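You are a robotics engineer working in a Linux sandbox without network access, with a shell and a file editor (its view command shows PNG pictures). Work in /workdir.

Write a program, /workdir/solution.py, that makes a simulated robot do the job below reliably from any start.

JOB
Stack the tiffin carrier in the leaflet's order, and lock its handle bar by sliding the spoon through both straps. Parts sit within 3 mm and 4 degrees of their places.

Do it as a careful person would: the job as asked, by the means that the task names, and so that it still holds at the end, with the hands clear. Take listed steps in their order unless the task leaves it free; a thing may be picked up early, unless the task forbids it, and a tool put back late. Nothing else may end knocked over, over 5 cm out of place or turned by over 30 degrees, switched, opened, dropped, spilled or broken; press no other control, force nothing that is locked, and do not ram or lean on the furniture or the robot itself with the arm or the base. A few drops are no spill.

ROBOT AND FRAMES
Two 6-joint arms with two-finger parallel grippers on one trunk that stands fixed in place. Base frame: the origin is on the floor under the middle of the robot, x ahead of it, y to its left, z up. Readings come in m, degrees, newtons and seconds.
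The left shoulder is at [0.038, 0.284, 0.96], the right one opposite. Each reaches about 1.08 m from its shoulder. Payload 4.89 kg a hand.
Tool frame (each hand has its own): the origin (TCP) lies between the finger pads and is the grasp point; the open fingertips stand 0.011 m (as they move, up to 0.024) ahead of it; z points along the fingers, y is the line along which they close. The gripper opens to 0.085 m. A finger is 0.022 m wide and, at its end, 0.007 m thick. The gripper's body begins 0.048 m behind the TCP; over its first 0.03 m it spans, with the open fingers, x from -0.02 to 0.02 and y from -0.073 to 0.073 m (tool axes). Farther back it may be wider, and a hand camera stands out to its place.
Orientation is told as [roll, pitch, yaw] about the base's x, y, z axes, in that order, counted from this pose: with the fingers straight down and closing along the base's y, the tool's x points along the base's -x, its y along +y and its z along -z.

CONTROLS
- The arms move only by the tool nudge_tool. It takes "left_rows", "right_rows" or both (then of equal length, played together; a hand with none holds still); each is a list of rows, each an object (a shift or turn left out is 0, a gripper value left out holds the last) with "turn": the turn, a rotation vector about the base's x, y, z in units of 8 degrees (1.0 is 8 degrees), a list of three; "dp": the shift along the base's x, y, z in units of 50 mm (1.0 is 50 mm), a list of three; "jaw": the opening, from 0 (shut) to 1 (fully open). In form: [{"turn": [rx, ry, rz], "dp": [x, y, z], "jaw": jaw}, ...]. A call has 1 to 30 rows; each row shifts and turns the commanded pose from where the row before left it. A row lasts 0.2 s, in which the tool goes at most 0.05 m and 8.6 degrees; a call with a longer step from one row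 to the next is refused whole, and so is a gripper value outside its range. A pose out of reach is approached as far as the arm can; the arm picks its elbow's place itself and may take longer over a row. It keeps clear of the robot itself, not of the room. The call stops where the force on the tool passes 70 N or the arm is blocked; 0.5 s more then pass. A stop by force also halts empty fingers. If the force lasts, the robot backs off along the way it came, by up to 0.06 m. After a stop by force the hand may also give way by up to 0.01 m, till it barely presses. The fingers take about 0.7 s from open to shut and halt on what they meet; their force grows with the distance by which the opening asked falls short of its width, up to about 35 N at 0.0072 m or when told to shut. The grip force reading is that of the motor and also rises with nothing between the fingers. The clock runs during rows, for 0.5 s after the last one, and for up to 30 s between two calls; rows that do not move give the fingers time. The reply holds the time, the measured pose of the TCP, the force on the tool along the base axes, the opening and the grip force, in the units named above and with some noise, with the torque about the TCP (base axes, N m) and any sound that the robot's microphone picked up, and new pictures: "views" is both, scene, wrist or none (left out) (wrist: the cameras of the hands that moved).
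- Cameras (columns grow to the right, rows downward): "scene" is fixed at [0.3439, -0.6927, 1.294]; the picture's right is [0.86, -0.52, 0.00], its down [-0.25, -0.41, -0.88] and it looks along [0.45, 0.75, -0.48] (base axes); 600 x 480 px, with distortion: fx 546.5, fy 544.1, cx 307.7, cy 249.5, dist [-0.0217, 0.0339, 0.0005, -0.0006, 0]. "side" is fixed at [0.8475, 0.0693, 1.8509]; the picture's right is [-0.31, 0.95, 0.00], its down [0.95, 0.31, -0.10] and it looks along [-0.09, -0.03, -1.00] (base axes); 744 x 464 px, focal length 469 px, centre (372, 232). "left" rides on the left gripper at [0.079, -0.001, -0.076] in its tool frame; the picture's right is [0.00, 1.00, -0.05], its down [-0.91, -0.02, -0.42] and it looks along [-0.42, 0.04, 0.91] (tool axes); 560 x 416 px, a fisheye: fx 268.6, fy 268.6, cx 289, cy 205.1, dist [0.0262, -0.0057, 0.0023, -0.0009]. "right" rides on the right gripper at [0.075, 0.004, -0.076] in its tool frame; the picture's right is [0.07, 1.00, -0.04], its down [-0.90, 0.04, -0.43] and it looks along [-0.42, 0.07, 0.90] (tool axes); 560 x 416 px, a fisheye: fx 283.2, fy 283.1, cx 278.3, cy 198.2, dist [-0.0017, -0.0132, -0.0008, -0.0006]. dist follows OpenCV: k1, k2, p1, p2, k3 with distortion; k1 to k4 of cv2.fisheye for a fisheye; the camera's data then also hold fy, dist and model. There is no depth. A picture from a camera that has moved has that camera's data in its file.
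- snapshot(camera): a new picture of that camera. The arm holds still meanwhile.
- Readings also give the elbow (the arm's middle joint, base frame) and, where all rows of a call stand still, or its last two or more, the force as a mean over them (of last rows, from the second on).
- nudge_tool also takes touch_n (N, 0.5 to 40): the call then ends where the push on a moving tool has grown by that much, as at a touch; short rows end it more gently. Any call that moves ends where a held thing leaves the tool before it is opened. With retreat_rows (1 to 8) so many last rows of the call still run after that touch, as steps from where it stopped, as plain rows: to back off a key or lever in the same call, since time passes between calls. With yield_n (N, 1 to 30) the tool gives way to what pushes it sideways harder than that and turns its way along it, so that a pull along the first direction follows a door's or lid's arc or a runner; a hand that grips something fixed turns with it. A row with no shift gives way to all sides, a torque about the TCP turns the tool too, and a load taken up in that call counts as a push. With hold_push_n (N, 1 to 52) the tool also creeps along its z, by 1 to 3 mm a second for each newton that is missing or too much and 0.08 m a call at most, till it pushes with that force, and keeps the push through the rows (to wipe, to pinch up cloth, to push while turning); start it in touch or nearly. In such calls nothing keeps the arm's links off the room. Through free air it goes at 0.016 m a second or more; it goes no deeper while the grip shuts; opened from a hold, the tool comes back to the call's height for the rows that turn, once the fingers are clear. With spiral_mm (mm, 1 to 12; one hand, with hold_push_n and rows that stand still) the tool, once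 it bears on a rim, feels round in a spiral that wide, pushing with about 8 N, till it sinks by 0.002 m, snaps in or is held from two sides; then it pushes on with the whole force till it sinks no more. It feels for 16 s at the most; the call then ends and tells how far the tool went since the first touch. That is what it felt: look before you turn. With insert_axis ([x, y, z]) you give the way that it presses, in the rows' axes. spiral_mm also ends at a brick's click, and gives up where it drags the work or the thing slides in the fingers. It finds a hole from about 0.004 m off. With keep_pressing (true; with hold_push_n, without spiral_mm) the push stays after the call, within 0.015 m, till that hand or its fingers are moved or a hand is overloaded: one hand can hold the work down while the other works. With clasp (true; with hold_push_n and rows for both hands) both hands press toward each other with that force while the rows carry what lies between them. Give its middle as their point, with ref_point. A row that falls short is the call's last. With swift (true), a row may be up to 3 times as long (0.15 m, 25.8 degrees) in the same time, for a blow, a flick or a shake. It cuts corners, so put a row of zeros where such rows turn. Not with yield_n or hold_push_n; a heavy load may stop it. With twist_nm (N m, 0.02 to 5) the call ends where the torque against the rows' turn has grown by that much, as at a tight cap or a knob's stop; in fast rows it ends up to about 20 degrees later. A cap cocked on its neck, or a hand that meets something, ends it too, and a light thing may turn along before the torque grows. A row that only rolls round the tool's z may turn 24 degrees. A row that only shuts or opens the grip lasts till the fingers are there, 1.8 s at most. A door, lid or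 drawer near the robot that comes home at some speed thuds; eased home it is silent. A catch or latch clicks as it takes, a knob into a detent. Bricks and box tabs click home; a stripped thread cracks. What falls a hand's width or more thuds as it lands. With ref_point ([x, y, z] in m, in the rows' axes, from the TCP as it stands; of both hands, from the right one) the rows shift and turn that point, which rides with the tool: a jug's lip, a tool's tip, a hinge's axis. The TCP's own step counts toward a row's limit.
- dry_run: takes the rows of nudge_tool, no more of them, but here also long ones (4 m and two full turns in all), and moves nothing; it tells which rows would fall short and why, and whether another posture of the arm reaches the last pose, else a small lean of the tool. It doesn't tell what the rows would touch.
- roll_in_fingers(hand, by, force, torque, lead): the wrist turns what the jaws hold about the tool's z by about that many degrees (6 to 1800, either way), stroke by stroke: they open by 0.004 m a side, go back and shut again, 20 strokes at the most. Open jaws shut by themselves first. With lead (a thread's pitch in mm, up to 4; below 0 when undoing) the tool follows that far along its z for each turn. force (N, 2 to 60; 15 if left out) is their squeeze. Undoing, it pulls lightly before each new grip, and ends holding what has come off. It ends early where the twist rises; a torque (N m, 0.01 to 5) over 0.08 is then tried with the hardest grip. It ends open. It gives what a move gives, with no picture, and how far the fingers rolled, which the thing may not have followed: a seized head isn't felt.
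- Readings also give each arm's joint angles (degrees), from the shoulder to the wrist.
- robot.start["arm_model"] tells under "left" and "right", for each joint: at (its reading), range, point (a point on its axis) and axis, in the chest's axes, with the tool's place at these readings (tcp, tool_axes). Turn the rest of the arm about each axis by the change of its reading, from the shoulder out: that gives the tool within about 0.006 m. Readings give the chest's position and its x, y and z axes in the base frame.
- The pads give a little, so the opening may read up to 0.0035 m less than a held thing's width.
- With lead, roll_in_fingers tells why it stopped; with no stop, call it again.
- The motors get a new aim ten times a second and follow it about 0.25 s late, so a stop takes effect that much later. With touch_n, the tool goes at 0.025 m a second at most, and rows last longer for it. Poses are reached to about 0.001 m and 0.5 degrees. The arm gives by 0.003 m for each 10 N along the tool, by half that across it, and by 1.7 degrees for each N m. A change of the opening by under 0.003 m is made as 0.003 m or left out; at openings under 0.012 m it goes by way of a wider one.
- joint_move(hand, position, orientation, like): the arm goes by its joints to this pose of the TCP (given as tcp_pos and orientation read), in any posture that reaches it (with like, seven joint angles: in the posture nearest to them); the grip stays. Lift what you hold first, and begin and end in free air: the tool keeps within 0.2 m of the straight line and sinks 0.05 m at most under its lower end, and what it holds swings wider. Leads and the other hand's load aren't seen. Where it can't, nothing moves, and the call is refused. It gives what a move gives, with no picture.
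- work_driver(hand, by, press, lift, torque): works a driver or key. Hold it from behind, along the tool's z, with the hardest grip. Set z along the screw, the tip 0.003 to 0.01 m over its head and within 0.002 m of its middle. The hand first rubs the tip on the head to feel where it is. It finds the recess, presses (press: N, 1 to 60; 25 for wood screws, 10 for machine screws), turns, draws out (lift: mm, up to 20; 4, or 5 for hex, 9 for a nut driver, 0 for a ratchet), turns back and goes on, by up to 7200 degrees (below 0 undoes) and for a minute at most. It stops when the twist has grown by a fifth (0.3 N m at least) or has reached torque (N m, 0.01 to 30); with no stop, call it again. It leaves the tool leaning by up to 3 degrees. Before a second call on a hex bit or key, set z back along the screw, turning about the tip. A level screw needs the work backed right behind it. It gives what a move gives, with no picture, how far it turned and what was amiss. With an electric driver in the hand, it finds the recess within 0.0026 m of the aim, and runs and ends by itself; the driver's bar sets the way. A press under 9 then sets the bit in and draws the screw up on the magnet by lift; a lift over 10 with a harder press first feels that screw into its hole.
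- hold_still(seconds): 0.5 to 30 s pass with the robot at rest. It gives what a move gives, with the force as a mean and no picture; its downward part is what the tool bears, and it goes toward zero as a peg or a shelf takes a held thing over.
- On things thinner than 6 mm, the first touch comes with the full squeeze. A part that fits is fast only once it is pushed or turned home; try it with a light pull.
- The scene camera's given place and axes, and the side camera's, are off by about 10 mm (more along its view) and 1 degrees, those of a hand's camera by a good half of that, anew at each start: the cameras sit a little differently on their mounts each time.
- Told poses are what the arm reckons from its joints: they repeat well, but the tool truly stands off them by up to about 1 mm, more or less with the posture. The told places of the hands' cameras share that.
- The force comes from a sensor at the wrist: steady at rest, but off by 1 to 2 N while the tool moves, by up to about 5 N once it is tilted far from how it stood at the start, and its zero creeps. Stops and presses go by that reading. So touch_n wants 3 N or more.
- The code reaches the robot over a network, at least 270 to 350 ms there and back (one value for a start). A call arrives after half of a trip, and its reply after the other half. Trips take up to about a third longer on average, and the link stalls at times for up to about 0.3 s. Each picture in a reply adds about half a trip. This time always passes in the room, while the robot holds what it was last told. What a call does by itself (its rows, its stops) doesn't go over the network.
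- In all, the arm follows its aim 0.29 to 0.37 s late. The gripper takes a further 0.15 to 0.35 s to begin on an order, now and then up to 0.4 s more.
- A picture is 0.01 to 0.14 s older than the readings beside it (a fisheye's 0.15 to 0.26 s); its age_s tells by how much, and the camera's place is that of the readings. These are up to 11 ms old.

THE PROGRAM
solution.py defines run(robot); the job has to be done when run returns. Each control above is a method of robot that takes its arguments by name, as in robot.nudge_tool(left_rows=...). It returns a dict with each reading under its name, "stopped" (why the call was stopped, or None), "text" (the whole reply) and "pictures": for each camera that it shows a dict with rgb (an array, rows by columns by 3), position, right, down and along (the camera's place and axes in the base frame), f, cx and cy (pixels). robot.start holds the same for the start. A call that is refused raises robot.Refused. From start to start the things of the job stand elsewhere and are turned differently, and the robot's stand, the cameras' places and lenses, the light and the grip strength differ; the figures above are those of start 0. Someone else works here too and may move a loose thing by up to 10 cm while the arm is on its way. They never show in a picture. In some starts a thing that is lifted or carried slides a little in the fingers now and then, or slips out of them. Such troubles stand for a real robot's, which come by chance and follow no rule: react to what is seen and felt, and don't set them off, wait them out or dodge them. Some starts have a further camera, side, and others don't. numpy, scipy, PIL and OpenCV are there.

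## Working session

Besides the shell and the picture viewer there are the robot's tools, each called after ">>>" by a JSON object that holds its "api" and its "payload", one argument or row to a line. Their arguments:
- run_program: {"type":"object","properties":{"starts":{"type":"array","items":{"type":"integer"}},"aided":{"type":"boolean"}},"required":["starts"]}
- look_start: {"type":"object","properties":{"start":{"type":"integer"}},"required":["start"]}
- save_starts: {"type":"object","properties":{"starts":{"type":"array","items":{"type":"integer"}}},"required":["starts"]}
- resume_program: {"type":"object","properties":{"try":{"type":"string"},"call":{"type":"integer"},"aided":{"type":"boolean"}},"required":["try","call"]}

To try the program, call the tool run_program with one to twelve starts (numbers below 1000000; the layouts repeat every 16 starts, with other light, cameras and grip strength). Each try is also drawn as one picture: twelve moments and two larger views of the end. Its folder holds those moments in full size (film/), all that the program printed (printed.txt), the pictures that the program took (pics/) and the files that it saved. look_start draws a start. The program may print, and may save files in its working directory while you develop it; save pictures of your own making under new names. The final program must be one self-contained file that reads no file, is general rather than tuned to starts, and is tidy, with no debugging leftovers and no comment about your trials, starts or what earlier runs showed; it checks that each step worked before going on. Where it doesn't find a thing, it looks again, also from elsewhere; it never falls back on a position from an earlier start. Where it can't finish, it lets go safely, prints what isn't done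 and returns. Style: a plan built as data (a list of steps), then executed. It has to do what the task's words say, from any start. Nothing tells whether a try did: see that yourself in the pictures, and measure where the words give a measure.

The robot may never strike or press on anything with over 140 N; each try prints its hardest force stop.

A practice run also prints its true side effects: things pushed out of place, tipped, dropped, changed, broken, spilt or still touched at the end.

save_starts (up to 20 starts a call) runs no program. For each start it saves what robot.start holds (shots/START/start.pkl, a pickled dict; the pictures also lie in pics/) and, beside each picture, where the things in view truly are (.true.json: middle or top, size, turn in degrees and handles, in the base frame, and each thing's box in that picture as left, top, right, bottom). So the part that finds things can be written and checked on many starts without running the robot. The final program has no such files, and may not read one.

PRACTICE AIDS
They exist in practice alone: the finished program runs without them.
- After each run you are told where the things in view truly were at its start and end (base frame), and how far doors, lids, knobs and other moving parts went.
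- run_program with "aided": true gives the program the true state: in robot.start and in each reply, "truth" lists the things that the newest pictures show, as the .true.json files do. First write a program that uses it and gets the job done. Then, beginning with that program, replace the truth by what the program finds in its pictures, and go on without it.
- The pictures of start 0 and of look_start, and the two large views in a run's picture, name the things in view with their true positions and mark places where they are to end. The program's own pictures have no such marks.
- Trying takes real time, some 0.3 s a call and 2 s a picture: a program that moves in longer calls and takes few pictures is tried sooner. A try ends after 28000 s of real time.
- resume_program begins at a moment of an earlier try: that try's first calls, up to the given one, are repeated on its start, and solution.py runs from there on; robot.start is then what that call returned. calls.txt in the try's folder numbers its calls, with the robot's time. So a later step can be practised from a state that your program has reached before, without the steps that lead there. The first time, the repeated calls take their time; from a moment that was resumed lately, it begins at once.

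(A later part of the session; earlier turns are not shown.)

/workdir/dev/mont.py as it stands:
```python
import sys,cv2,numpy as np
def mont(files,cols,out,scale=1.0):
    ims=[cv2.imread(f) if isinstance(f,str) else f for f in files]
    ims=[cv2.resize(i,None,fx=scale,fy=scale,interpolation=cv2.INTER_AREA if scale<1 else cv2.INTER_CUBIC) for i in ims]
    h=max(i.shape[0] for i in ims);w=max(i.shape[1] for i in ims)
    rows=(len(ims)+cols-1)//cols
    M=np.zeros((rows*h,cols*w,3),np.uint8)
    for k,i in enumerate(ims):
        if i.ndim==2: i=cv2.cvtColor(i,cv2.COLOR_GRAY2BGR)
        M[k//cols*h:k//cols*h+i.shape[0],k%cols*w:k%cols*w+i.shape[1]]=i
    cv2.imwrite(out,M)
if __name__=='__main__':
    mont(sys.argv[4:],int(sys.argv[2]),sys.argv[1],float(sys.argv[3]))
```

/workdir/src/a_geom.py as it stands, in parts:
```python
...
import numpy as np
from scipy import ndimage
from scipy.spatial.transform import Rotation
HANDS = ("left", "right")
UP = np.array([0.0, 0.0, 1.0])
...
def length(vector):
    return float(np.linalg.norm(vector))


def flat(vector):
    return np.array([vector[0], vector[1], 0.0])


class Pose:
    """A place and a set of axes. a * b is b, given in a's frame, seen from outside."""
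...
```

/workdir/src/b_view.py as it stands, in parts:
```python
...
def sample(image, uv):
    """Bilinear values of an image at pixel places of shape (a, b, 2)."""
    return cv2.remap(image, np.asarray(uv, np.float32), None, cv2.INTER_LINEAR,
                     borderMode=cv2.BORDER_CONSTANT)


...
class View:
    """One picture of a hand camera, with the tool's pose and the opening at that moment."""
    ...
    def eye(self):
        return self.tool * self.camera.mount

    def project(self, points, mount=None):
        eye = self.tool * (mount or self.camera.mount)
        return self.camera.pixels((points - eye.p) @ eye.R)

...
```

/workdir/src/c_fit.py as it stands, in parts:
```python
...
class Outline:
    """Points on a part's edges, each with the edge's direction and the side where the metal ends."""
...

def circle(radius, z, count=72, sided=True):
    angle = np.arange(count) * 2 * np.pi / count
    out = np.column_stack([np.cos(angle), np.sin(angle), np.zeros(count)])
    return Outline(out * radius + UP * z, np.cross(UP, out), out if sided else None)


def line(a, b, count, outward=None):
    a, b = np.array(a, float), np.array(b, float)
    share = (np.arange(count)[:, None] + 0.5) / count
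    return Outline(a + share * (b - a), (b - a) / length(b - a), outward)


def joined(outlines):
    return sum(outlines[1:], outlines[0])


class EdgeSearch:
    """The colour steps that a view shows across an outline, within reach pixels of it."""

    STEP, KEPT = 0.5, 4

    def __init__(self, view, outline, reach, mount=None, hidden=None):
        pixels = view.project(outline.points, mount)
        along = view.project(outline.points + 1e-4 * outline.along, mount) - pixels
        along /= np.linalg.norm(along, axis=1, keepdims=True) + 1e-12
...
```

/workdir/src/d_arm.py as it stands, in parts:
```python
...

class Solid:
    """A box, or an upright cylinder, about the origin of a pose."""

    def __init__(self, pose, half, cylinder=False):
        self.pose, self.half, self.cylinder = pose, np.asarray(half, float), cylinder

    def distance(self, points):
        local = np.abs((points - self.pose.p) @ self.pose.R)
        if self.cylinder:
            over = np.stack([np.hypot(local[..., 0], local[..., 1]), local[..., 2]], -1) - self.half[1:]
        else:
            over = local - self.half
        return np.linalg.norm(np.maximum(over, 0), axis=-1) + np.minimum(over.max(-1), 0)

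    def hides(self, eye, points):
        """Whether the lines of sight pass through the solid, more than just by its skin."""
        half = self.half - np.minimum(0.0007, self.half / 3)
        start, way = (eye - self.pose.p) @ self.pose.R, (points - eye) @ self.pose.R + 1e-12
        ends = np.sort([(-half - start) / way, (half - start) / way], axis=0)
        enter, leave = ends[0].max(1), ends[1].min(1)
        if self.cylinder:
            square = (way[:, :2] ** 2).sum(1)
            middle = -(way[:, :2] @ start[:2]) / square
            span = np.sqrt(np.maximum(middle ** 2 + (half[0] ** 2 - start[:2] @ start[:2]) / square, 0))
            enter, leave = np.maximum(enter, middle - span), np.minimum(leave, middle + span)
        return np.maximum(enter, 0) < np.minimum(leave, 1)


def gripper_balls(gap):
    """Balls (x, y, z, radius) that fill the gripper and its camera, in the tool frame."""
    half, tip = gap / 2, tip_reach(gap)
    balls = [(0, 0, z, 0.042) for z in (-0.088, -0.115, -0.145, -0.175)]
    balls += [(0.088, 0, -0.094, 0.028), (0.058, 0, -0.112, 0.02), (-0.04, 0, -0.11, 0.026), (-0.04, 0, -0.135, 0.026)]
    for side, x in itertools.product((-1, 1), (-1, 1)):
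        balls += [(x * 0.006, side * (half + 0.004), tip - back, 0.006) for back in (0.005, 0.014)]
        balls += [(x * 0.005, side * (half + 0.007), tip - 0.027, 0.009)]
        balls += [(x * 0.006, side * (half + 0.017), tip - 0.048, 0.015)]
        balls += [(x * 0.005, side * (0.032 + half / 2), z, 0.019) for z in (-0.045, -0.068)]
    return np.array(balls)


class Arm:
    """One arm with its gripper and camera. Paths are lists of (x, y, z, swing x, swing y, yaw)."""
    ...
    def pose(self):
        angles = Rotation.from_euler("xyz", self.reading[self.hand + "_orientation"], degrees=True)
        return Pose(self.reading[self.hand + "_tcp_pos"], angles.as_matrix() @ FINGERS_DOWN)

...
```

>>> {"api": "run_program", "payload": {
  "starts": [41,42,43,44,45,46,47],
  "aided": true
}}

```text
start 41: the program ran to its end; ended at 140 s after 72 calls; force stops 0; side effects: none; picture: runs/011_start41/film.png
truly, at the start (base frame, m): tiffin carrier frame middle [0.829, 0.059, 0.839], turned 53.0 degrees; tomato rice tier middle [0.696, 0.341, 0.763], turned 46.0 degrees; divider plate middle [0.857, 0.248, 0.747], turned -111.0 degrees; lemon rice tier middle [0.683, 0.039, 0.763], turned -68.0 degrees; divider plate middle [0.86, 0.434, 0.747], turned 44.0 degrees; green beans tier middle [0.681, 0.165, 0.763], turned -155.0 degrees; divider plate middle [0.849, -0.106, 0.747], turned 9.0 degrees; curd rice tier middle [0.704, -0.152, 0.763], turned 26.0 degrees; tiffin carrier lid middle [0.91, -0.238, 0.753], turned -70.0 degrees; handle bar middle [0.707, 0.449, 0.759], turned 30.0 degrees; locking spoon middle [0.9, -0.337, 0.764], turned -158.0 degrees; wooden spoon rest middle [0.901, -0.336, 0.752], turned -158.0 degrees
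truly, at the end (base frame, m): tiffin carrier frame middle [0.829, 0.059, 0.839], turned 53.0 degrees; tomato rice tier middle [0.696, 0.341, 0.763], turned 46.0 degrees; divider plate middle [0.857, 0.248, 0.747], turned -111.0 degrees; lemon rice tier middle [0.683, 0.039, 0.763], turned -68.0 degrees; divider plate middle [0.86, 0.434, 0.747], turned 44.0 degrees; green beans tier middle [0.681, 0.165, 0.763], turned -155.0 degrees; divider plate middle [0.849, -0.106, 0.747], turned 9.0 degrees; curd rice tier middle [0.704, -0.152, 0.763], turned 26.0 degrees; tiffin carrier lid middle [0.91, -0.238, 0.753], turned -70.0 degrees; handle bar middle [0.707, 0.449, 0.759], turned 30.0 degrees; locking spoon middle [0.9, -0.337, 0.764], turned -158.0 degrees
22 13 [([1.082, 0.093, 0.878], -72.0, [0.433, 0.199, 0.274], 0)]

start 42: the program ran to its end; ended at 136 s after 72 calls; force stops 0; side effects: none; picture: runs/011_start42/film.png
truly, at the start (base frame, m): tiffin carrier frame middle [0.911, 0.044, 0.846], turned -146.0 degrees; tomato rice tier middle [0.699, -0.073, 0.767], turned 4.0 degrees; divider plate middle [0.857, 0.223, 0.749], turned -80.0 degrees; lemon rice tier middle [0.652, 0.253, 0.767], turned 176.0 degrees; divider plate middle [0.877, 0.415, 0.749], turned 175.0 degrees; green beans tier middle [0.684, 0.114, 0.767], turned -171.0 degrees; divider plate middle [0.853, -0.129, 0.749], turned -126.0 degrees; curd rice tier middle [0.685, -0.224, 0.767], turned -87.0 degrees; tiffin carrier lid middle [0.817, -0.279, 0.756], turned 84.0 degrees; handle bar middle [0.757, 0.498, 0.762], turned 91.0 degrees; locking spoon middle [0.885, -0.363, 0.767], turned -172.0 degrees
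truly, at the end (base frame, m): tiffin carrier frame middle [0.911, 0.044, 0.846], turned -146.0 degrees; tomato rice tier middle [0.699, -0.073, 0.767], turned 4.0 degrees; divider plate middle [0.857, 0.223, 0.749], turned -80.0 degrees; lemon rice tier middle [0.652, 0.253, 0.767], turned 176.0 degrees; divider plate middle [0.877, 0.415, 0.749], turned 175.0 degrees; green beans tier middle [0.684, 0.114, 0.767], turned -171.0 degrees; divider plate middle [0.853, -0.129, 0.749], turned -126.0 degrees; curd rice tier middle [0.685, -0.224, 0.767], turned -87.0 degrees; tiffin carrier lid middle [0.817, -0.279, 0.756], turned 84.0 degrees; handle bar middle [0.757, 0.498, 0.762], turned 91.0 degrees; locking spoon middle [0.885, -0.363, 0.767], turned -172.0 degrees
22 13 [([1.147, 0.029, 0.872], -72.0, [0.405, 0.186, 0.256], 0)]

start 43: the program ran to its end; ended at 140 s after 72 calls; force stops 0; side effects: none; picture: runs/011_start43/film.png
truly, at the start (base frame, m): tiffin carrier frame middle [0.853, -0.057, 0.834], turned -23.0 degrees; tomato rice tier middle [0.76, -0.293, 0.757], turned 73.0 degrees; divider plate middle [0.83, 0.213, 0.74], turned 170.0 degrees; lemon rice tier middle [0.684, 0.274, 0.757], turned -47.0 degrees; divider plate middle [0.969, 0.258, 0.74], turned 118.0 degrees; green beans tier middle [0.679, 0.126, 0.757], turned -163.0 degrees; divider plate middle [0.911, -0.219, 0.74], turned 81.0 degrees; curd rice tier middle [0.693, -0.055, 0.757], turned -87.0 degrees; tiffin carrier lid middle [0.9, -0.35, 0.747], turned -84.0 degrees; handle bar middle [0.826, 0.368, 0.752], turned 104.0 degrees; locking spoon middle [0.861, -0.445, 0.756], turned 174.0 degrees; wooden spoon rest middle [0.863, -0.445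, 0.745], turned 174.0 degrees
truly, at the end (base frame, m): tiffin carrier frame middle [0.853, -0.057, 0.834], turned -23.0 degrees; tomato rice tier middle [0.76, -0.293, 0.757], turned 73.0 degrees; divider plate middle [0.83, 0.213, 0.74], turned 170.0 degrees; lemon rice tier middle [0.684, 0.274, 0.757], turned -47.0 degrees; divider plate middle [0.969, 0.258, 0.74], turned 118.0 degrees; green beans tier middle [0.679, 0.126, 0.757], turned -163.0 degrees; divider plate middle [0.911, -0.219, 0.74], turned 81.0 degrees; curd rice tier middle [0.693, -0.055, 0.757], turned -87.0 degrees; tiffin carrier lid middle [0.9, -0.35, 0.747], turned -84.0 degrees; handle bar middle [0.826, 0.368, 0.752], turned 104.0 degrees; locking spoon middle [0.861, -0.445, 0.756], turned 174.0 degrees
22 13 [([1.151, -0.116, 0.871], -91.0, [0.433, 0.198, 0.273], 0)]

start 44: the program ran to its end; ended at 144 s after 72 calls; force stops 0; side effects: none; picture: runs/011_start44/film.png
truly, at the start (base frame, m): tiffin carrier frame middle [0.849, -0.073, 0.835], turned -70.0 degrees; tomato rice tier middle [0.736, 0.04, 0.757], turned -19.0 degrees; divider plate middle [0.882, 0.063, 0.74], turned 53.0 degrees; lemon rice tier middle [0.703, -0.218, 0.757], turned 177.0 degrees; divider plate middle [0.919, 0.242, 0.74], turned -50.0 degrees; green beans tier middle [0.765, -0.383, 0.757], turned -13.0 degrees; divider plate middle [0.843, -0.206, 0.74], turned -115.0 degrees; curd rice tier middle [0.765, 0.216, 0.757], turned 67.0 degrees; tiffin carrier lid middle [0.917, -0.376, 0.747], turned -77.0 degrees; handle bar middle [0.737, 0.368, 0.752], turned 134.0 degrees; locking spoon middle [0.796, -0.516, 0.758], turned -158.0 degrees; wooden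 spoon rest middle [0.802, -0.514, 0.746], turned -175.0 degrees
truly, at the end (base frame, m): tiffin carrier frame middle [0.849, -0.073, 0.835], turned -70.0 degrees; tomato rice tier middle [0.736, 0.04, 0.757], turned -19.0 degrees; divider plate middle [0.882, 0.063, 0.74], turned 53.0 degrees; lemon rice tier middle [0.703, -0.218, 0.757], turned 177.0 degrees; divider plate middle [0.919, 0.242, 0.74], turned -50.0 degrees; green beans tier middle [0.765, -0.383, 0.757], turned -13.0 degrees; divider plate middle [0.843, -0.206, 0.74], turned -115.0 degrees; curd rice tier middle [0.765, 0.216, 0.757], turned 67.0 degrees; tiffin carrier lid middle [0.917, -0.376, 0.747], turned -77.0 degrees; handle bar middle [0.737, 0.368, 0.752], turned 134.0 degrees; locking spoon middle [0.796, -0.516, 0.758], turned -158.0 degrees
22 13 [([1.18, -0.042, 0.869], -95.0, [0.427, 0.196, 0.27], 0)]

start 45: the program ran to its end; ended at 148 s after 72 calls; force stops 0; side effects: none; picture: runs/011_start45/film.png
truly, at the start (base frame, m): tiffin carrier frame middle [0.754, 0.057, 0.837], turned -17.0 degrees; tomato rice tier middle [0.751, 0.405, 0.762], turned 166.0 degrees; divider plate middle [0.92, 0.17, 0.746], turned 133.0 degrees; lemon rice tier middle [0.803, -0.093, 0.762], turned 121.0 degrees; divider plate middle [0.937, 0.441, 0.746], turned 7.0 degrees; green beans tier middle [0.715, 0.235, 0.762], turned -72.0 degrees; divider plate middle [0.953, -0.075, 0.746], turned 149.0 degrees; curd rice tier middle [0.801, -0.224, 0.762], turned 143.0 degrees; tiffin carrier lid middle [0.917, -0.247, 0.752], turned -60.0 degrees; handle bar middle [0.813, 0.535, 0.757], turned 17.0 degrees; locking spoon middle [0.908, -0.338, 0.764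], turned 92.0 degrees
truly, at the end (base frame, m): tiffin carrier frame middle [0.754, 0.057, 0.837], turned -17.0 degrees; tomato rice tier middle [0.751, 0.405, 0.762], turned 166.0 degrees; divider plate middle [0.92, 0.17, 0.746], turned 133.0 degrees; lemon rice tier middle [0.803, -0.093, 0.762], turned 121.0 degrees; divider plate middle [0.937, 0.441, 0.746], turned 7.0 degrees; green beans tier middle [0.715, 0.235, 0.762], turned -72.0 degrees; divider plate middle [0.953, -0.075, 0.746], turned 149.0 degrees; curd rice tier middle [0.801, -0.224, 0.762], turned 143.0 degrees; tiffin carrier lid middle [0.917, -0.247, 0.752], turned -60.0 degrees; handle bar middle [0.813, 0.535, 0.757], turned 17.0 degrees; locking spoon middle [0.908, -0.338, 0.764], turned 92.0 degrees
22 13 [([1.221, 0.17, 0.881], -82.0, [0.444, 0.204, 0.28], 0)]

start 46: the program ran to its end; ended at 135 s after 68 calls; force stops 0; side effects: none; picture: runs/011_start46/film.png
truly, at the start (base frame, m): tiffin carrier frame middle [0.736, 0.054, 0.834], turned -2.0 degrees; tomato rice tier middle [0.703, -0.281, 0.758], turned -12.0 degrees; divider plate middle [0.901, 0.195, 0.742], turned -139.0 degrees; lemon rice tier middle [0.667, 0.209, 0.758], turned -85.0 degrees; divider plate middle [0.902, 0.305, 0.742], turned -12.0 degrees; green beans tier middle [0.64, 0.326, 0.758], turned -153.0 degrees; divider plate middle [0.881, 0.004, 0.742], turned 161.0 degrees; curd rice tier middle [0.693, -0.148, 0.758], turned 101.0 degrees; tiffin carrier lid middle [0.847, -0.253, 0.748], turned -100.0 degrees; handle bar middle [0.659, 0.429, 0.754], turned 12.0 degrees; locking spoon middle [0.785, -0.397, 0.759], turned -143.0 degrees; wooden spoon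 rest middle [0.787, -0.395, 0.747], turned -143.0 degrees
truly, at the end (base frame, m): tiffin carrier frame middle [0.736, 0.054, 0.834], turned -2.0 degrees; tomato rice tier middle [0.703, -0.281, 0.758], turned -12.0 degrees; divider plate middle [0.901, 0.195, 0.742], turned -139.0 degrees; lemon rice tier middle [0.667, 0.209, 0.758], turned -85.0 degrees; divider plate middle [0.902, 0.305, 0.742], turned -12.0 degrees; green beans tier middle [0.64, 0.326, 0.758], turned -153.0 degrees; divider plate middle [0.881, 0.004, 0.742], turned 161.0 degrees; curd rice tier middle [0.693, -0.148, 0.758], turned 101.0 degrees; tiffin carrier lid middle [0.847, -0.253, 0.748], turned -100.0 degrees; handle bar middle [0.659, 0.429, 0.754], turned 12.0 degrees; locking spoon middle [0.785, -0.397, 0.759], turned -143.0 degrees
21 13 [([1.13, -0.024, 0.863], -84.0, [0.402, 0.184, 0.254], 0)]

start 47: the program ran to its end; ended at 137 s after 72 calls; force stops 0; side effects: none; picture: runs/011_start47/film.png
truly, at the start (base frame, m): tiffin carrier frame middle [0.854, -0.123, 0.84], turned 42.0 degrees; tomato rice tier middle [0.674, -0.065, 0.762], turned -88.0 degrees; divider plate middle [0.917, 0.073, 0.745], turned -86.0 degrees; lemon rice tier middle [0.676, -0.378, 0.762], turned 146.0 degrees; divider plate middle [0.837, 0.236, 0.745], turned -53.0 degrees; green beans tier middle [0.659, -0.2, 0.762], turned 90.0 degrees; divider plate middle [0.858, -0.256, 0.745], turned -114.0 degrees; curd rice tier middle [0.66, 0.097, 0.762], turned 0.0 degrees; tiffin carrier lid middle [0.867, -0.391, 0.751], turned -165.0 degrees; handle bar middle [0.715, 0.31, 0.757], turned 159.0 degrees; locking spoon middle [0.811, -0.55, 0.763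], turned -173.0 degrees; wooden spoon rest middle [0.813, -0.55, 0.751], turned -173.0 degrees
truly, at the end (base frame, m): tiffin carrier frame middle [0.854, -0.123, 0.84], turned 42.0 degrees; tomato rice tier middle [0.674, -0.065, 0.762], turned -88.0 degrees; divider plate middle [0.917, 0.073, 0.745], turned -86.0 degrees; lemon rice tier middle [0.676, -0.378, 0.762], turned 146.0 degrees; divider plate middle [0.837, 0.236, 0.745], turned -53.0 degrees; green beans tier middle [0.659, -0.2, 0.762], turned 90.0 degrees; divider plate middle [0.858, -0.256, 0.745], turned -114.0 degrees; curd rice tier middle [0.66, 0.097, 0.762], turned 0.0 degrees; tiffin carrier lid middle [0.867, -0.391, 0.751], turned -165.0 degrees; handle bar middle [0.715, 0.31, 0.757], turned 159.0 degrees; locking spoon middle [0.811, -0.55, 0.763], turned -173.0 degrees
22 13 [([1.139, -0.103, 0.869], -81.0, [0.412, 0.189, 0.26], 0)]
```

```bash
cd /workdir; du -sh runs; df -h . | tail -1
```

```text
728M	runs
/dev/vda        252G  2.2G   79G   3% /
```

```bash
cd /workdir && cat >> dev/load.py <<'E'
np.set_printoptions(precision=3,suppress=True,linewidth=170)
class Fake:
    def __init__(s,start): s.start=start
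    def snapshot(s,camera): return s.start
def data(n):
    d=pickle.load(open(sorted(glob.glob(f'/workdir/runs/*_start{n}/data.pkl'))[0],'rb'))
    A={h:Arm(Fake(d['start']),h) for h in HANDS}
    V=[View(p,A[h].camera,g) for t,h,g,p in d['log']]
    for v,l in zip(V,d['log']): v.tag,v.hand=l[:2]
    for t in d['truth']: t['kind']=t['name'].split()[-1]
    return A,V,d['truth']
E
cat > dev/t6.py <<'E'
from load import *
ims=[]
for n in (33,36,41,43,46,47):
    A,V,T=data(n)
    for v in (V[3],V[8]):
        X,Y=np.meshgrid(np.arange(0.55,1.1,0.0015),np.arange(-0.4,0.4,0.0015)+v.eye.p[1],indexing='ij')
        px=v.project(np.dstack([X,Y,0*X+0.765]))
        L=sample(v.log,px); m=L[...,2]-0.6*L[...,0]; c=sample(v.clear,px)
        ims.append((np.clip((m-np.median(m[c>.99]))*200+90,0,255)*(0.4+0.6*c)).astype(np.uint8)[::-1,::-1])
mont(ims,4,'/workdir/dev/m1.png',0.85)
E
cd dev; python3 t6.py
```

```text
(no output)
```

View /workdir/dev/m1.png

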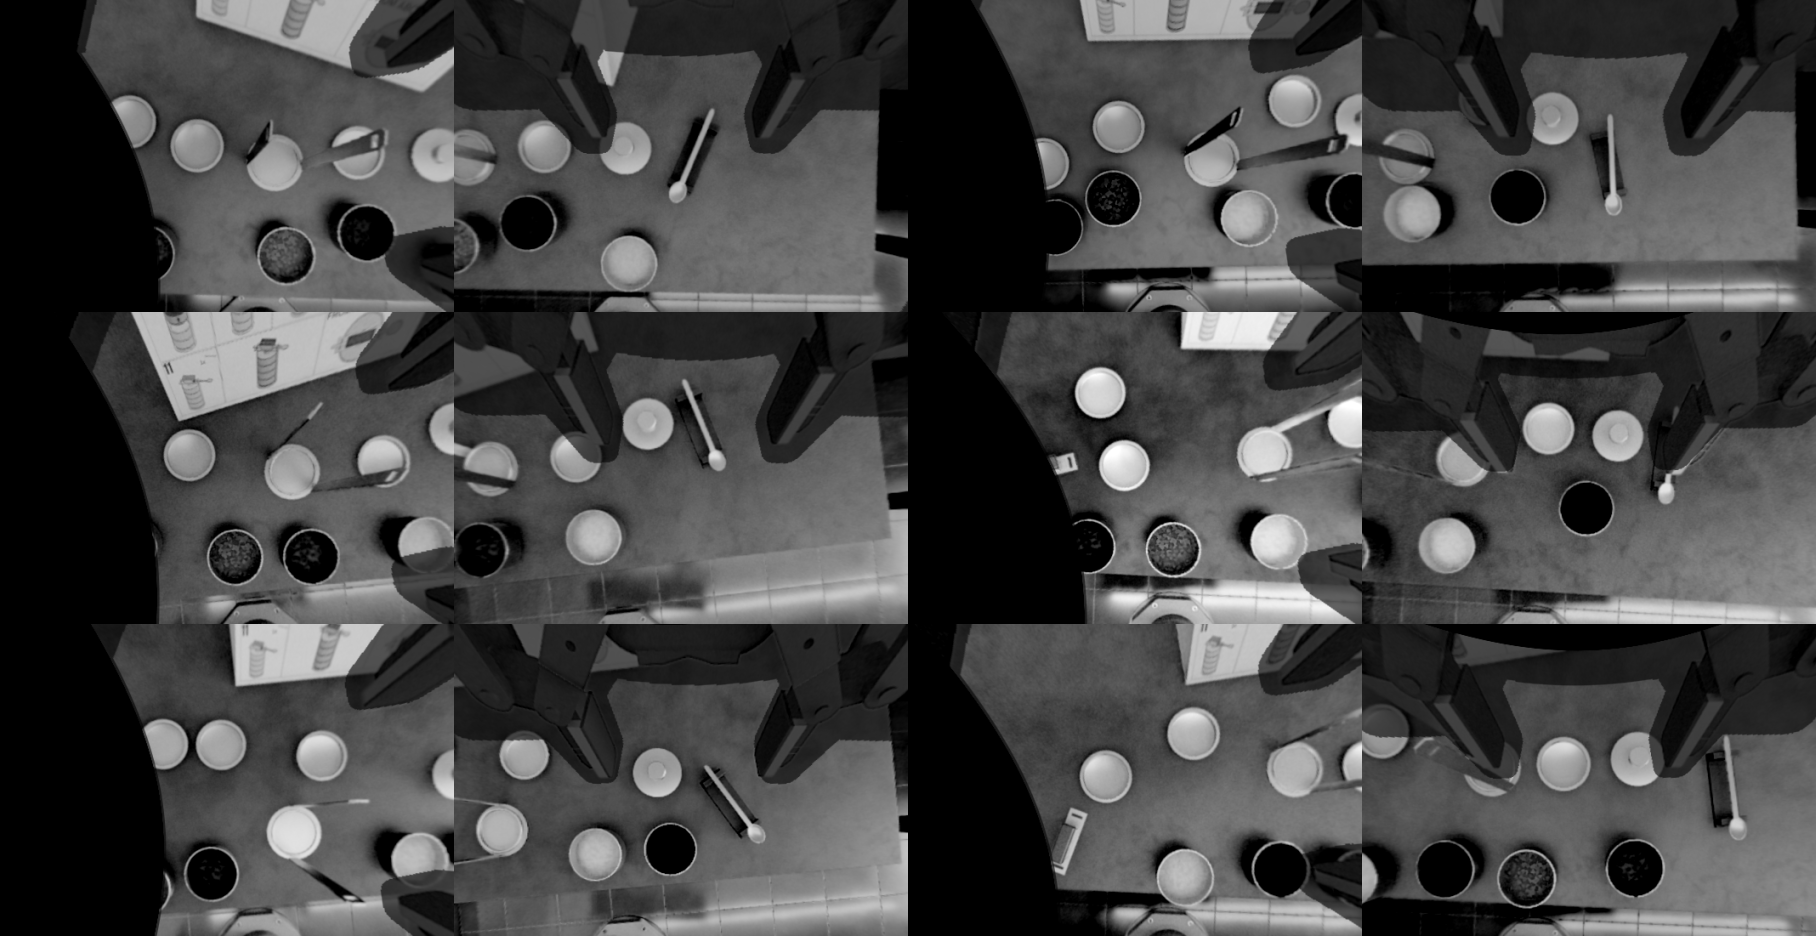

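```bash
cd /workdir && python3 - <<'E'
import re
s=open('src/d_arm.py').read()
i=s.index('class Solid:'); j=s.index('def gripper_balls')
solid=s[i:j]
open('src/d_arm.py','w').write(s[:i]+s[j:])
g=open('src/a_geom.py').read().replace('from scipy import ndimage','from scipy import fft, ndimage, optimize')
open('src/a_geom.py','w').write(g+'\n\n'+solid.rstrip()+'\n')
E
cat > src/e_parts.py <<'E'


# ---------------------------------------------------------------- the carrier's parts
# Sizes are nominal. The survey measures the scale that they all share.

STRAP_X, STRAP_HALF_WIDTH, STRAP_HALF_THICKNESS, STRAP_TOP = 0.0496, 0.0093, 0.0011, 0.1953
SLOT_Z = 0.1829
SPOON_END, BOWL_START = 0.0875, 0.0505


def block(x, y, low, high, middle=0.0):
    return Solid(Pose([middle, 0, (low + high) / 2]), [x, y, (high - low) / 2])


def drum(radius, low, high):
    return Solid(Pose([0, 0, (low + high) / 2]), [radius, radius, (high - low) / 2], cylinder=True)


def strap_edges(eye):
    """The straps' contours as seen from a place in the frame's own axes."""
    edges = []
    for x in (-STRAP_X, STRAP_X):
        near = np.sign(eye[0] - x) * STRAP_HALF_THICKNESS
        for y in (-STRAP_HALF_WIDTH, STRAP_HALF_WIDTH):
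            corner = x - near * np.sign(y * (eye[1] - y))
            edges.append(line([corner, y, 0.01], [corner, y, 0.19], 24))
    return joined(edges)


class Shape:
    """rim: the level edge by which the part is found. period: the turn that leaves it unchanged."""

    def __init__(self, name, rim, solids, period=0, details=None):
        self.name, self.rim, self.solids, self.period, self.details = name, rim, solids, period, details
        self.height = max(solid.pose.p[2] + solid.half[2] for solid in solids)
        self.rim_z = rim.points[:, 2].mean()
        self.radius = np.hypot(*rim.points[:, :2].T).max()


TIER = Shape("tier", circle(0.0455, 0.0439), [drum(0.0455, 0, 0.0439)])
DIVIDER = Shape("divider plate", circle(0.0466, 0.0106), [drum(0.0466, 0, 0.0106)])
LID = Shape("lid", circle(0.0464, 0.0096), [drum(0.0464, 0, 0.0096), drum(0.015, 0, 0.024)])
FRAME = Shape("frame", circle(0.0509, 0.0029),
              [drum(0.0509, 0, 0.0029)] + [block(STRAP_HALF_THICKNESS, STRAP_HALF_WIDTH, 0, STRAP_TOP, x)
                                           for x in (-STRAP_X, STRAP_X)], 180, strap_edges)
BAR = Shape("handle bar", polygon([(0.06, -0.0162), (0.06, 0.0162), (-0.06, 0.0162), (-0.06, -0.0162), (0.06, -0.0162)], 0.0028),
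            [block(0.06, 0.0162, 0, 0.0028), block(0.028, 0.0105, 0, 0.023), block(0.0335, 0.0115, 0.022, 0.0344)], 180)
SPOON = Shape("spoon", polygon([(0.049, 0.0045), (-0.0805, 0.0045), (-SPOON_END, 0.0018), (-SPOON_END, -0.0018),
                                (-0.0805, -0.0045), (0.049, -0.0045)], 0.0015) + oval(0.069, 0.0185, 0.014, 0.0)[2:-1],
              [block(0.069, 0.0045, -0.0015, 0.0015, -0.0185), block(0.0185, 0.01, -0.004, 0.0, 0.069)], 360)
E
python3 - <<'E'
s=open('/workdir/src/c_fit.py').read()
i=s.index('def circle'); j=s.index('def line')
s=s[:i]+'''def oval(x, long, short, z, count=36):
    """An ellipse about (x, 0, z), beginning at its -x end."""
    angle = np.arange(count) * 2 * np.pi / count - np.pi
    ring = np.column_stack([np.cos(angle), np.sin(angle), np.zeros(count)])
    out = ring / [long, short, 1]
    out /= np.linalg.norm(out, axis=1, keepdims=True)
    return Outline(ring * [long, short, 1] + [x, 0, z], np.cross(UP, out), out)


def circle(radius, z):
    return oval(0.0, radius, radius, z, 72)


'''+s[j:]
s=s.replace('''class EdgeSearch:''','''def polygon(corners, z, spacing=0.003):
    """Level edges through corners given counterclockwise."""
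    sides = []
    for a, b in zip(corners, corners[1:]):
        way = flat(np.subtract(b, a))
        sides.append(line([*a, z], [*b, z], int(length(way) / spacing) + 1, np.cross(way, UP) / length(way)))
    return joined(sides)


class EdgeSearch:''')
open('/workdir/src/c_fit.py','w').write(s)
E
cat > src/f_chart.py <<'E'


# ---------------------------------------------------------------- searching the table

class Chart:
    """A grid over the table, on which pictures are laid flat and searched for rims."""

    def __init__(self, middle, half_sizes, cell=0.0015):
        self.cell = cell
        self.size = tuple(fft.next_fast_len(int(2 * half / cell)) for half in half_sizes)
        axes = [middle[k] + (np.arange(n) - n / 2) * cell for k, n in enumerate(self.size)]
        self.grid = np.stack(np.meshgrid(*axes, [0.0], indexing="ij"), -1)[:, :, 0].astype(np.float32)

    def edges(self, views, z):
        """Spectrum of the direction in which metal ends, averaged over the views, at height z."""
        total, weights = 0, 0.02
        for view in views:
            points = self.grid + UP * z
            pixels = view.project(points)
            log = sample(view.log, pixels)
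            metal = cv2.GaussianBlur(log[..., 2] - 0.6 * log[..., 0], (0, 0), 0.8)
            fall = -(np.gradient(metal, axis=0) + 1j * np.gradient(metal, axis=1))
            steep = (view.eye.p[2] - z) / np.linalg.norm(points - view.eye.p, axis=2)
            weight = (sample(view.clear, pixels) > 0.99) * np.clip(2 * steep - 1, 0, 1)
            total, weights = total + weight * fall / np.sqrt(np.abs(fall) ** 2 + 0.02 ** 2), weights + weight
        return fft.fft2((total / weights).astype(np.complex64))

    def match(self, edges, rim):
        """For every cell, how well the rim fits there, from -1 to 1."""
        template = np.zeros(self.size, np.complex64)
        cells = np.round(rim.points[:, :2] / self.cell).astype(int)
        np.add.at(template, tuple(-cells.T), (rim.outward[:, 0] - 1j * rim.outward[:, 1]) / len(cells))
        return fft.ifft2(edges * fft.fft2(template)).real

    def peaks(self, edges, rims, least, apart=0.06):
        """(score, place, index of the rim) for the best fits, the best first."""
        best, index = np.full(self.size, -1, np.float32), np.zeros(self.size, int)
        for k, rim in enumerate(rims):
            score = self.match(edges, rim)
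            index[score > best] = k
            best = np.maximum(best, score)
        found = []
        while best.max() > least:
            cell = np.unravel_index(best.argmax(), self.size)
            found.append((float(best[cell]), self.grid[cell].astype(float), int(index[cell])))
            cv2.circle(best, (int(cell[1]), int(cell[0])), int(apart / self.cell), -1, -1)
        return found
E
cat > dev/t7.py <<'E'
from load import *
import time
for n in (33,36,43):
    A,V,T=data(n); t0=time.time()
    for v in V[:12]:
        ch=Chart([0.82,v.eye.p[1]],[0.3,0.42],0.002); R=np.arange(0.041,0.053,0.0015)
        P=ch.peaks(ch.edges([v],0.765),[circle(r,0) for r in R],0.4)
        o=[]
        for s,p,k in P:
            t=min(T,key=lambda t:length(flat(p-t['centre'])))
            o.append('%.2f %s %.0f r%.0f'%(s,t['kind'],1000*length(flat(p-t['centre'])),R[k]*1000))
        print(n,v.hand,' | '.join(o))
    print(time.time()-t0)
E
cd dev; python3 t7.py
```

```text
33 left 0.95 plate 9 r47 | 0.84 plate 7 r46 | 0.82 tier 32 r52 | 0.74 frame 10 r44 | 0.63 tier 14 r52 | 0.50 tier 105 r44 | 0.46 plate 11 r41 | 0.43 bar 325 r41
33 left 0.96 plate 8 r47 | 0.95 plate 9 r47 | 0.55 tier 14 r42 | 0.42 frame 17 r49 | 0.41 tier 166 r42
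33 left 0.97 plate 10 r47 | 0.87 tier 28 r52 | 0.83 plate 4 r47 | 0.78 plate 4 r49 | 0.70 tier 6 r52 | 0.58 frame 2 r49 | 0.57 tier 92 r46 | 0.57 tier 20 r41 | 0.42 tier 83 r44 | 0.42 bar 301 r41 | 0.42 tier 164 r41
33 left 0.97 plate 9 r47 | 0.92 lid 12 r47 | 0.84 tier 22 r52 | 0.78 plate 11 r47 | 0.74 frame 19 r42 | 0.63 leaflet 125 r52 | 0.59 plate 12 r44 | 0.54 tier 11 r42 | 0.43 tier 124 r44
33 left 0.97 plate 5 r47 | 0.96 plate 7 r47 | 0.92 frame 3 r49 | 0.78 tier 6 r52 | 0.69 tier 17 r52 | 0.49 tier 143 r41 | 0.43 leaflet 128 r52 | 0.42 tier 212 r41
33 left 0.97 plate 8 r47 | 0.96 plate 4 r47 | 0.95 plate 10 r47 | 0.94 lid 3 r47 | 0.85 frame 6 r52 | 0.42 leaflet 126 r52 | 0.41 lid 158 r44
33 right 0.96 tier 14 r50 | 0.94 plate 7 r47 | 0.86 lid 7 r46 | 0.53 tier 26 r52 | 0.50 frame 86 r47 | 0.48 tier 125 r41 | 0.46 rest 421 r41 | 0.46 tier 82 r50 | 0.44 spoon 443 r41 | 0.40 spoon 393 r44
33 right 0.94 lid 5 r47 | 0.42 tier 192 r42
33 right 0.96 tier 6 r50 | 0.82 tier 16 r52 | 0.80 plate 7 r46 | 0.76 lid 6 r44 | 0.66 frame 16 r50 | 0.58 tier 22 r50 | 0.43 spoon 376 r46 | 0.42 tier 84 r41 | 0.40 frame 89 r44
33 right 0.97 lid 9 r46 | 0.97 plate 4 r46 | 0.86 tier 19 r52 | 0.84 tier 11 r50 | 0.76 frame 5 r50 | 0.59 tier 26 r52 | 0.47 lid 167 r42 | 0.44 leaflet 115 r41 | 0.43 tier 67 r46 | 0.41 tier 87 r46
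33 right 0.97 lid 5 r46 | 0.97 plate 12 r46 | 0.81 tier 8 r41 | 0.46 lid 161 r41 | 0.42 leaflet 58 r52
33 right 0.96 plate 9 r47 | 0.78 lid 9 r44 | 0.78 plate 9 r47 | 0.77 frame 12 r49 | 0.45 lid 169 r41 | 0.40 frame 74 r42
0.44359755516052246
36 left 0.96 plate 6 r46 | 0.83 frame 7 r42 | 0.72 tier 143 r46 | 0.71 tier 21 r52 | 0.65 tier 15 r41 | 0.64 plate 6 r46 | 0.64 tier 15 r52 | 0.63 tier 180 r41 | 0.52 tier 153 r41 | 0.52 tier 156 r49 | 0.46 leaflet 171 r49 | 0.46 tier 90 r47 | 0.45 bar 50 r44 | 0.43 bar 128 r41 | 0.41 bar 236 r41
36 left 0.97 plate 5 r46 | 0.95 plate 6 r46 | 0.73 tier 26 r52 | 0.72 tier 21 r52 | 0.52 bar 39 r50 | 0.49 bar 120 r41 | 0.45 bar 93 r42 | 0.43 bar 225 r44 | 0.42 plate 252 r42 | 0.41 tier 99 r41
36 left 0.97 plate 8 r46 | 0.93 tier 24 r50 | 0.87 tier 6 r52 | 0.83 tier 14 r52 | 0.69 frame 10 r49 | 0.68 tier 166 r41 | 0.67 plate 4 r41 | 0.55 tier 143 r41 | 0.54 tier 174 r41 | 0.50 tier 144 r46 | 0.43 bar 46 r49 | 0.42 bar 185 r41 | 0.41 bar 118 r41
36 left 0.97 plate 9 r46 | 0.94 plate 8 r46 | 0.93 tier 19 r50 | 0.92 tier 7 r52 | 0.67 frame 6 r49 | 0.59 tier 16 r41 | 0.58 lid 14 r46 | 0.57 tier 185 r41 | 0.52 plate 16 r44 | 0.50 tier 140 r41 | 0.49 tier 9 r52 | 0.49 tier 131 r41 | 0.45 leaflet 117 r50 | 0.42 frame 79 r44 | 0.42 tier 88 r44 | 0.41 tier 90 r46
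36 left 0.97 plate 2 r46 | 0.96 plate 5 r46 | 0.96 plate 10 r46 | 0.88 frame 6 r47 | 0.83 tier 10 r52 | 0.64 tier 196 r41 | 0.51 tier 6 r49 | 0.51 tier 15 r52 | 0.46 leaflet 177 r44 | 0.42 leaflet 62 r49 | 0.42 tier 82 r42 | 0.41 tier 92 r46
36 left 0.96 plate 9 r46 | 0.96 plate 12 r46 | 0.92 lid 11 r46 | 0.91 frame 6 r49 | 0.77 plate 6 r46 | 0.57 tier 17 r49 | 0.52 leaflet 175 r42 | 0.51 tier 6 r52 | 0.45 plate 86 r49 | 0.43 leaflet 120 r46 | 0.40 lid 72 r42
36 right 0.85 tier 7 r41 | 0.70 lid 16 r46 | 0.64 tier 231 r41 | 0.58 spoon 380 r49 | 0.55 spoon 258 r49 | 0.54 spoon 306 r41 | 0.52 tier 204 r41 | 0.52 frame 25 r42 | 0.50 spoon 423 r47 | 0.49 plate 16 r42 | 0.45 spoon 398 r46 | 0.44 spoon 323 r44 | 0.44 rest 59 r41 | 0.43 tier 13 r52 | 0.42 tier 185 r42
36 right 0.95 lid 16 r46 | 0.65 plate 21 r46 | 0.53 spoon 297 r41 | 0.52 spoon 259 r41 | 0.47 spoon 358 r41 | 0.46 tier 5 r41 | 0.42 spoon 240 r47 | 0.41 rest 59 r52
36 right 0.94 tier 18 r50 | 0.82 tier 7 r52 | 0.77 lid 10 r44 | 0.74 frame 19 r49 | 0.61 spoon 341 r46 | 0.56 spoon 244 r46 | 0.56 spoon 281 r46 | 0.44 spoon 386 r41 | 0.44 tier 82 r41 | 0.41 rest 74 r52 | 0.41 spoon 312 r50
36 right 0.97 lid 7 r46 | 0.97 plate 9 r46 | 0.95 tier 10 r50 | 0.84 tier 5 r52 | 0.75 frame 15 r49 | 0.66 plate 18 r46 | 0.52 tier 189 r41 | 0.51 tier 101 r49 | 0.50 tier 204 r50 | 0.45 tier 183 r42 | 0.44 plate 166 r42 | 0.41 rest 74 r49
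36 right 0.97 lid 8 r46 | 0.97 plate 6 r46 | 0.89 tier 1 r52 | 0.56 spoon 226 r41 | 0.52 spoon 262 r41 | 0.52 plate 164 r41 | 0.51 tier 180 r41 | 0.49 tier 96 r49 | 0.46 frame 10 r47 | 0.45 tier 9 r49 | 0.44 tier 186 r41 | 0.41 rest 85 r50
36 right 0.96 plate 14 r46 | 0.96 lid 16 r44 | 0.68 frame 16 r47 | 0.63 plate 16 r46 | 0.59 tier 22 r52 | 0.45 leaflet 132 r42 | 0.44 tier 9 r49 | 0.41 plate 137 r49
0.38275694847106934
43 left 0.96 plate 10 r46 | 0.95 plate 11 r46 | 0.94 tier 16 r50 | 0.82 tier 16 r50 | 0.75 tier 118 r44 | 0.66 frame 32 r49 | 0.64 tier 117 r49 | 0.56 tier 105 r49 | 0.52 tier 16 r47 | 0.50 tier 142 r47 | 0.49 bar 427 r47 | 0.43 tier 181 r42 | 0.42 bar 323 r41 | 0.42 tier 123 r41
43 left 0.96 plate 6 r46 | 0.68 plate 14 r44 | 0.58 tier 21 r52 | 0.56 tier 195 r41 | 0.49 tier 88 r41 | 0.48 tier 241 r41
43 left 0.95 tier 9 r50 | 0.93 tier 10 r49 | 0.92 tier 8 r50 | 0.90 plate 8 r44 | 0.83 plate 9 r44 | 0.77 frame 28 r41 | 0.59 tier 89 r41 | 0.56 tier 123 r46 | 0.55 tier 123 r41 | 0.42 tier 77 r41 | 0.42 bar 302 r49 | 0.41 tier 111 r49
43 left 0.98 plate 14 r44 | 0.97 plate 20 r44 | 0.96 tier 13 r50 | 0.88 tier 18 r50 | 0.80 frame 12 r49 | 0.73 plate 19 r42 | 0.56 tier 11 r50 | 0.56 tier 123 r41 | 0.54 tier 117 r44 | 0.53 tier 116 r47 | 0.51 leaflet 191 r44 | 0.41 tier 55 r41
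43 left 0.97 plate 6 r44 | 0.97 plate 11 r46 | 0.95 tier 11 r50 | 0.81 tier 15 r50 | 0.55 tier 115 r41 | 0.46 plate 206 r41 | 0.45 frame 36 r42 | 0.44 leaflet 147 r49 | 0.43 tier 79 r41 | 0.43 tier 73 r49
43 left 0.97 plate 9 r46 | 0.96 plate 7 r46 | 0.85 plate 17 r46 | 0.79 frame 14 r47 | 0.49 bar 172 r41 | 0.46 leaflet 189 r47 | 0.43 leaflet 132 r49 | 0.42 frame 106 r41 | 0.42 leaflet 69 r52
43 right 0.96 lid 26 r44 | 0.95 tier 7 r49 | 0.94 frame 33 r47 | 0.89 tier 2 r52 | 0.84 plate 31 r44 | 0.56 lid 147 r41 | 0.52 tier 218 r52
43 right 0.97 lid 23 r44 | 0.96 plate 31 r44 | 0.83 tier 2 r52 | 0.52 frame 52 r44 | 0.45 spoon 495 r50 | 0.45 lid 211 r42 | 0.42 tier 231 r46
43 right 0.97 lid 20 r44 | 0.97 plate 19 r46 | 0.96 tier 8 r50 | 0.91 tier 8 r52 | 0.59 frame 25 r44 | 0.46 tier 229 r41 | 0.44 spoon 320 r47 | 0.43 spoon 344 r41 | 0.42 tier 286 r41
43 right 0.97 plate 14 r44 | 0.96 tier 2 r49 | 0.94 plate 34 r46 | 0.94 frame 21 r46 | 0.58 tier 5 r49 | 0.58 plate 50 r41 | 0.52 tier 8 r50 | 0.50 leaflet 55 r49 | 0.50 lid 165 r41 | 0.47 leaflet 129 r44 | 0.46 tier 127 r49 | 0.46 lid 19 r41 | 0.43 tier 182 r41 | 0.41 tier 188 r41
43 right 0.97 plate 15 r44 | 0.97 lid 24 r44 | 0.95 frame 10 r47 | 0.91 tier 5 r50 | 0.62 tier 6 r49 | 0.54 tier 265 r41 | 0.50 tier 211 r41 | 0.48 tier 192 r44 | 0.47 leaflet 138 r49 | 0.45 tier 161 r42 | 0.42 leaflet 79 r52
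43 right 0.97 plate 23 r44 | 0.96 lid 31 r42 | 0.95 plate 23 r46 | 0.91 plate 30 r46 | 0.88 frame 17 r42 | 0.49 leaflet 194 r42 | 0.48 tier 1 r49 | 0.42 leaflet 97 r46 | 0.42 leaflet 140 r49 | 0.42 plate 146 r41
0.3867011070251465
```

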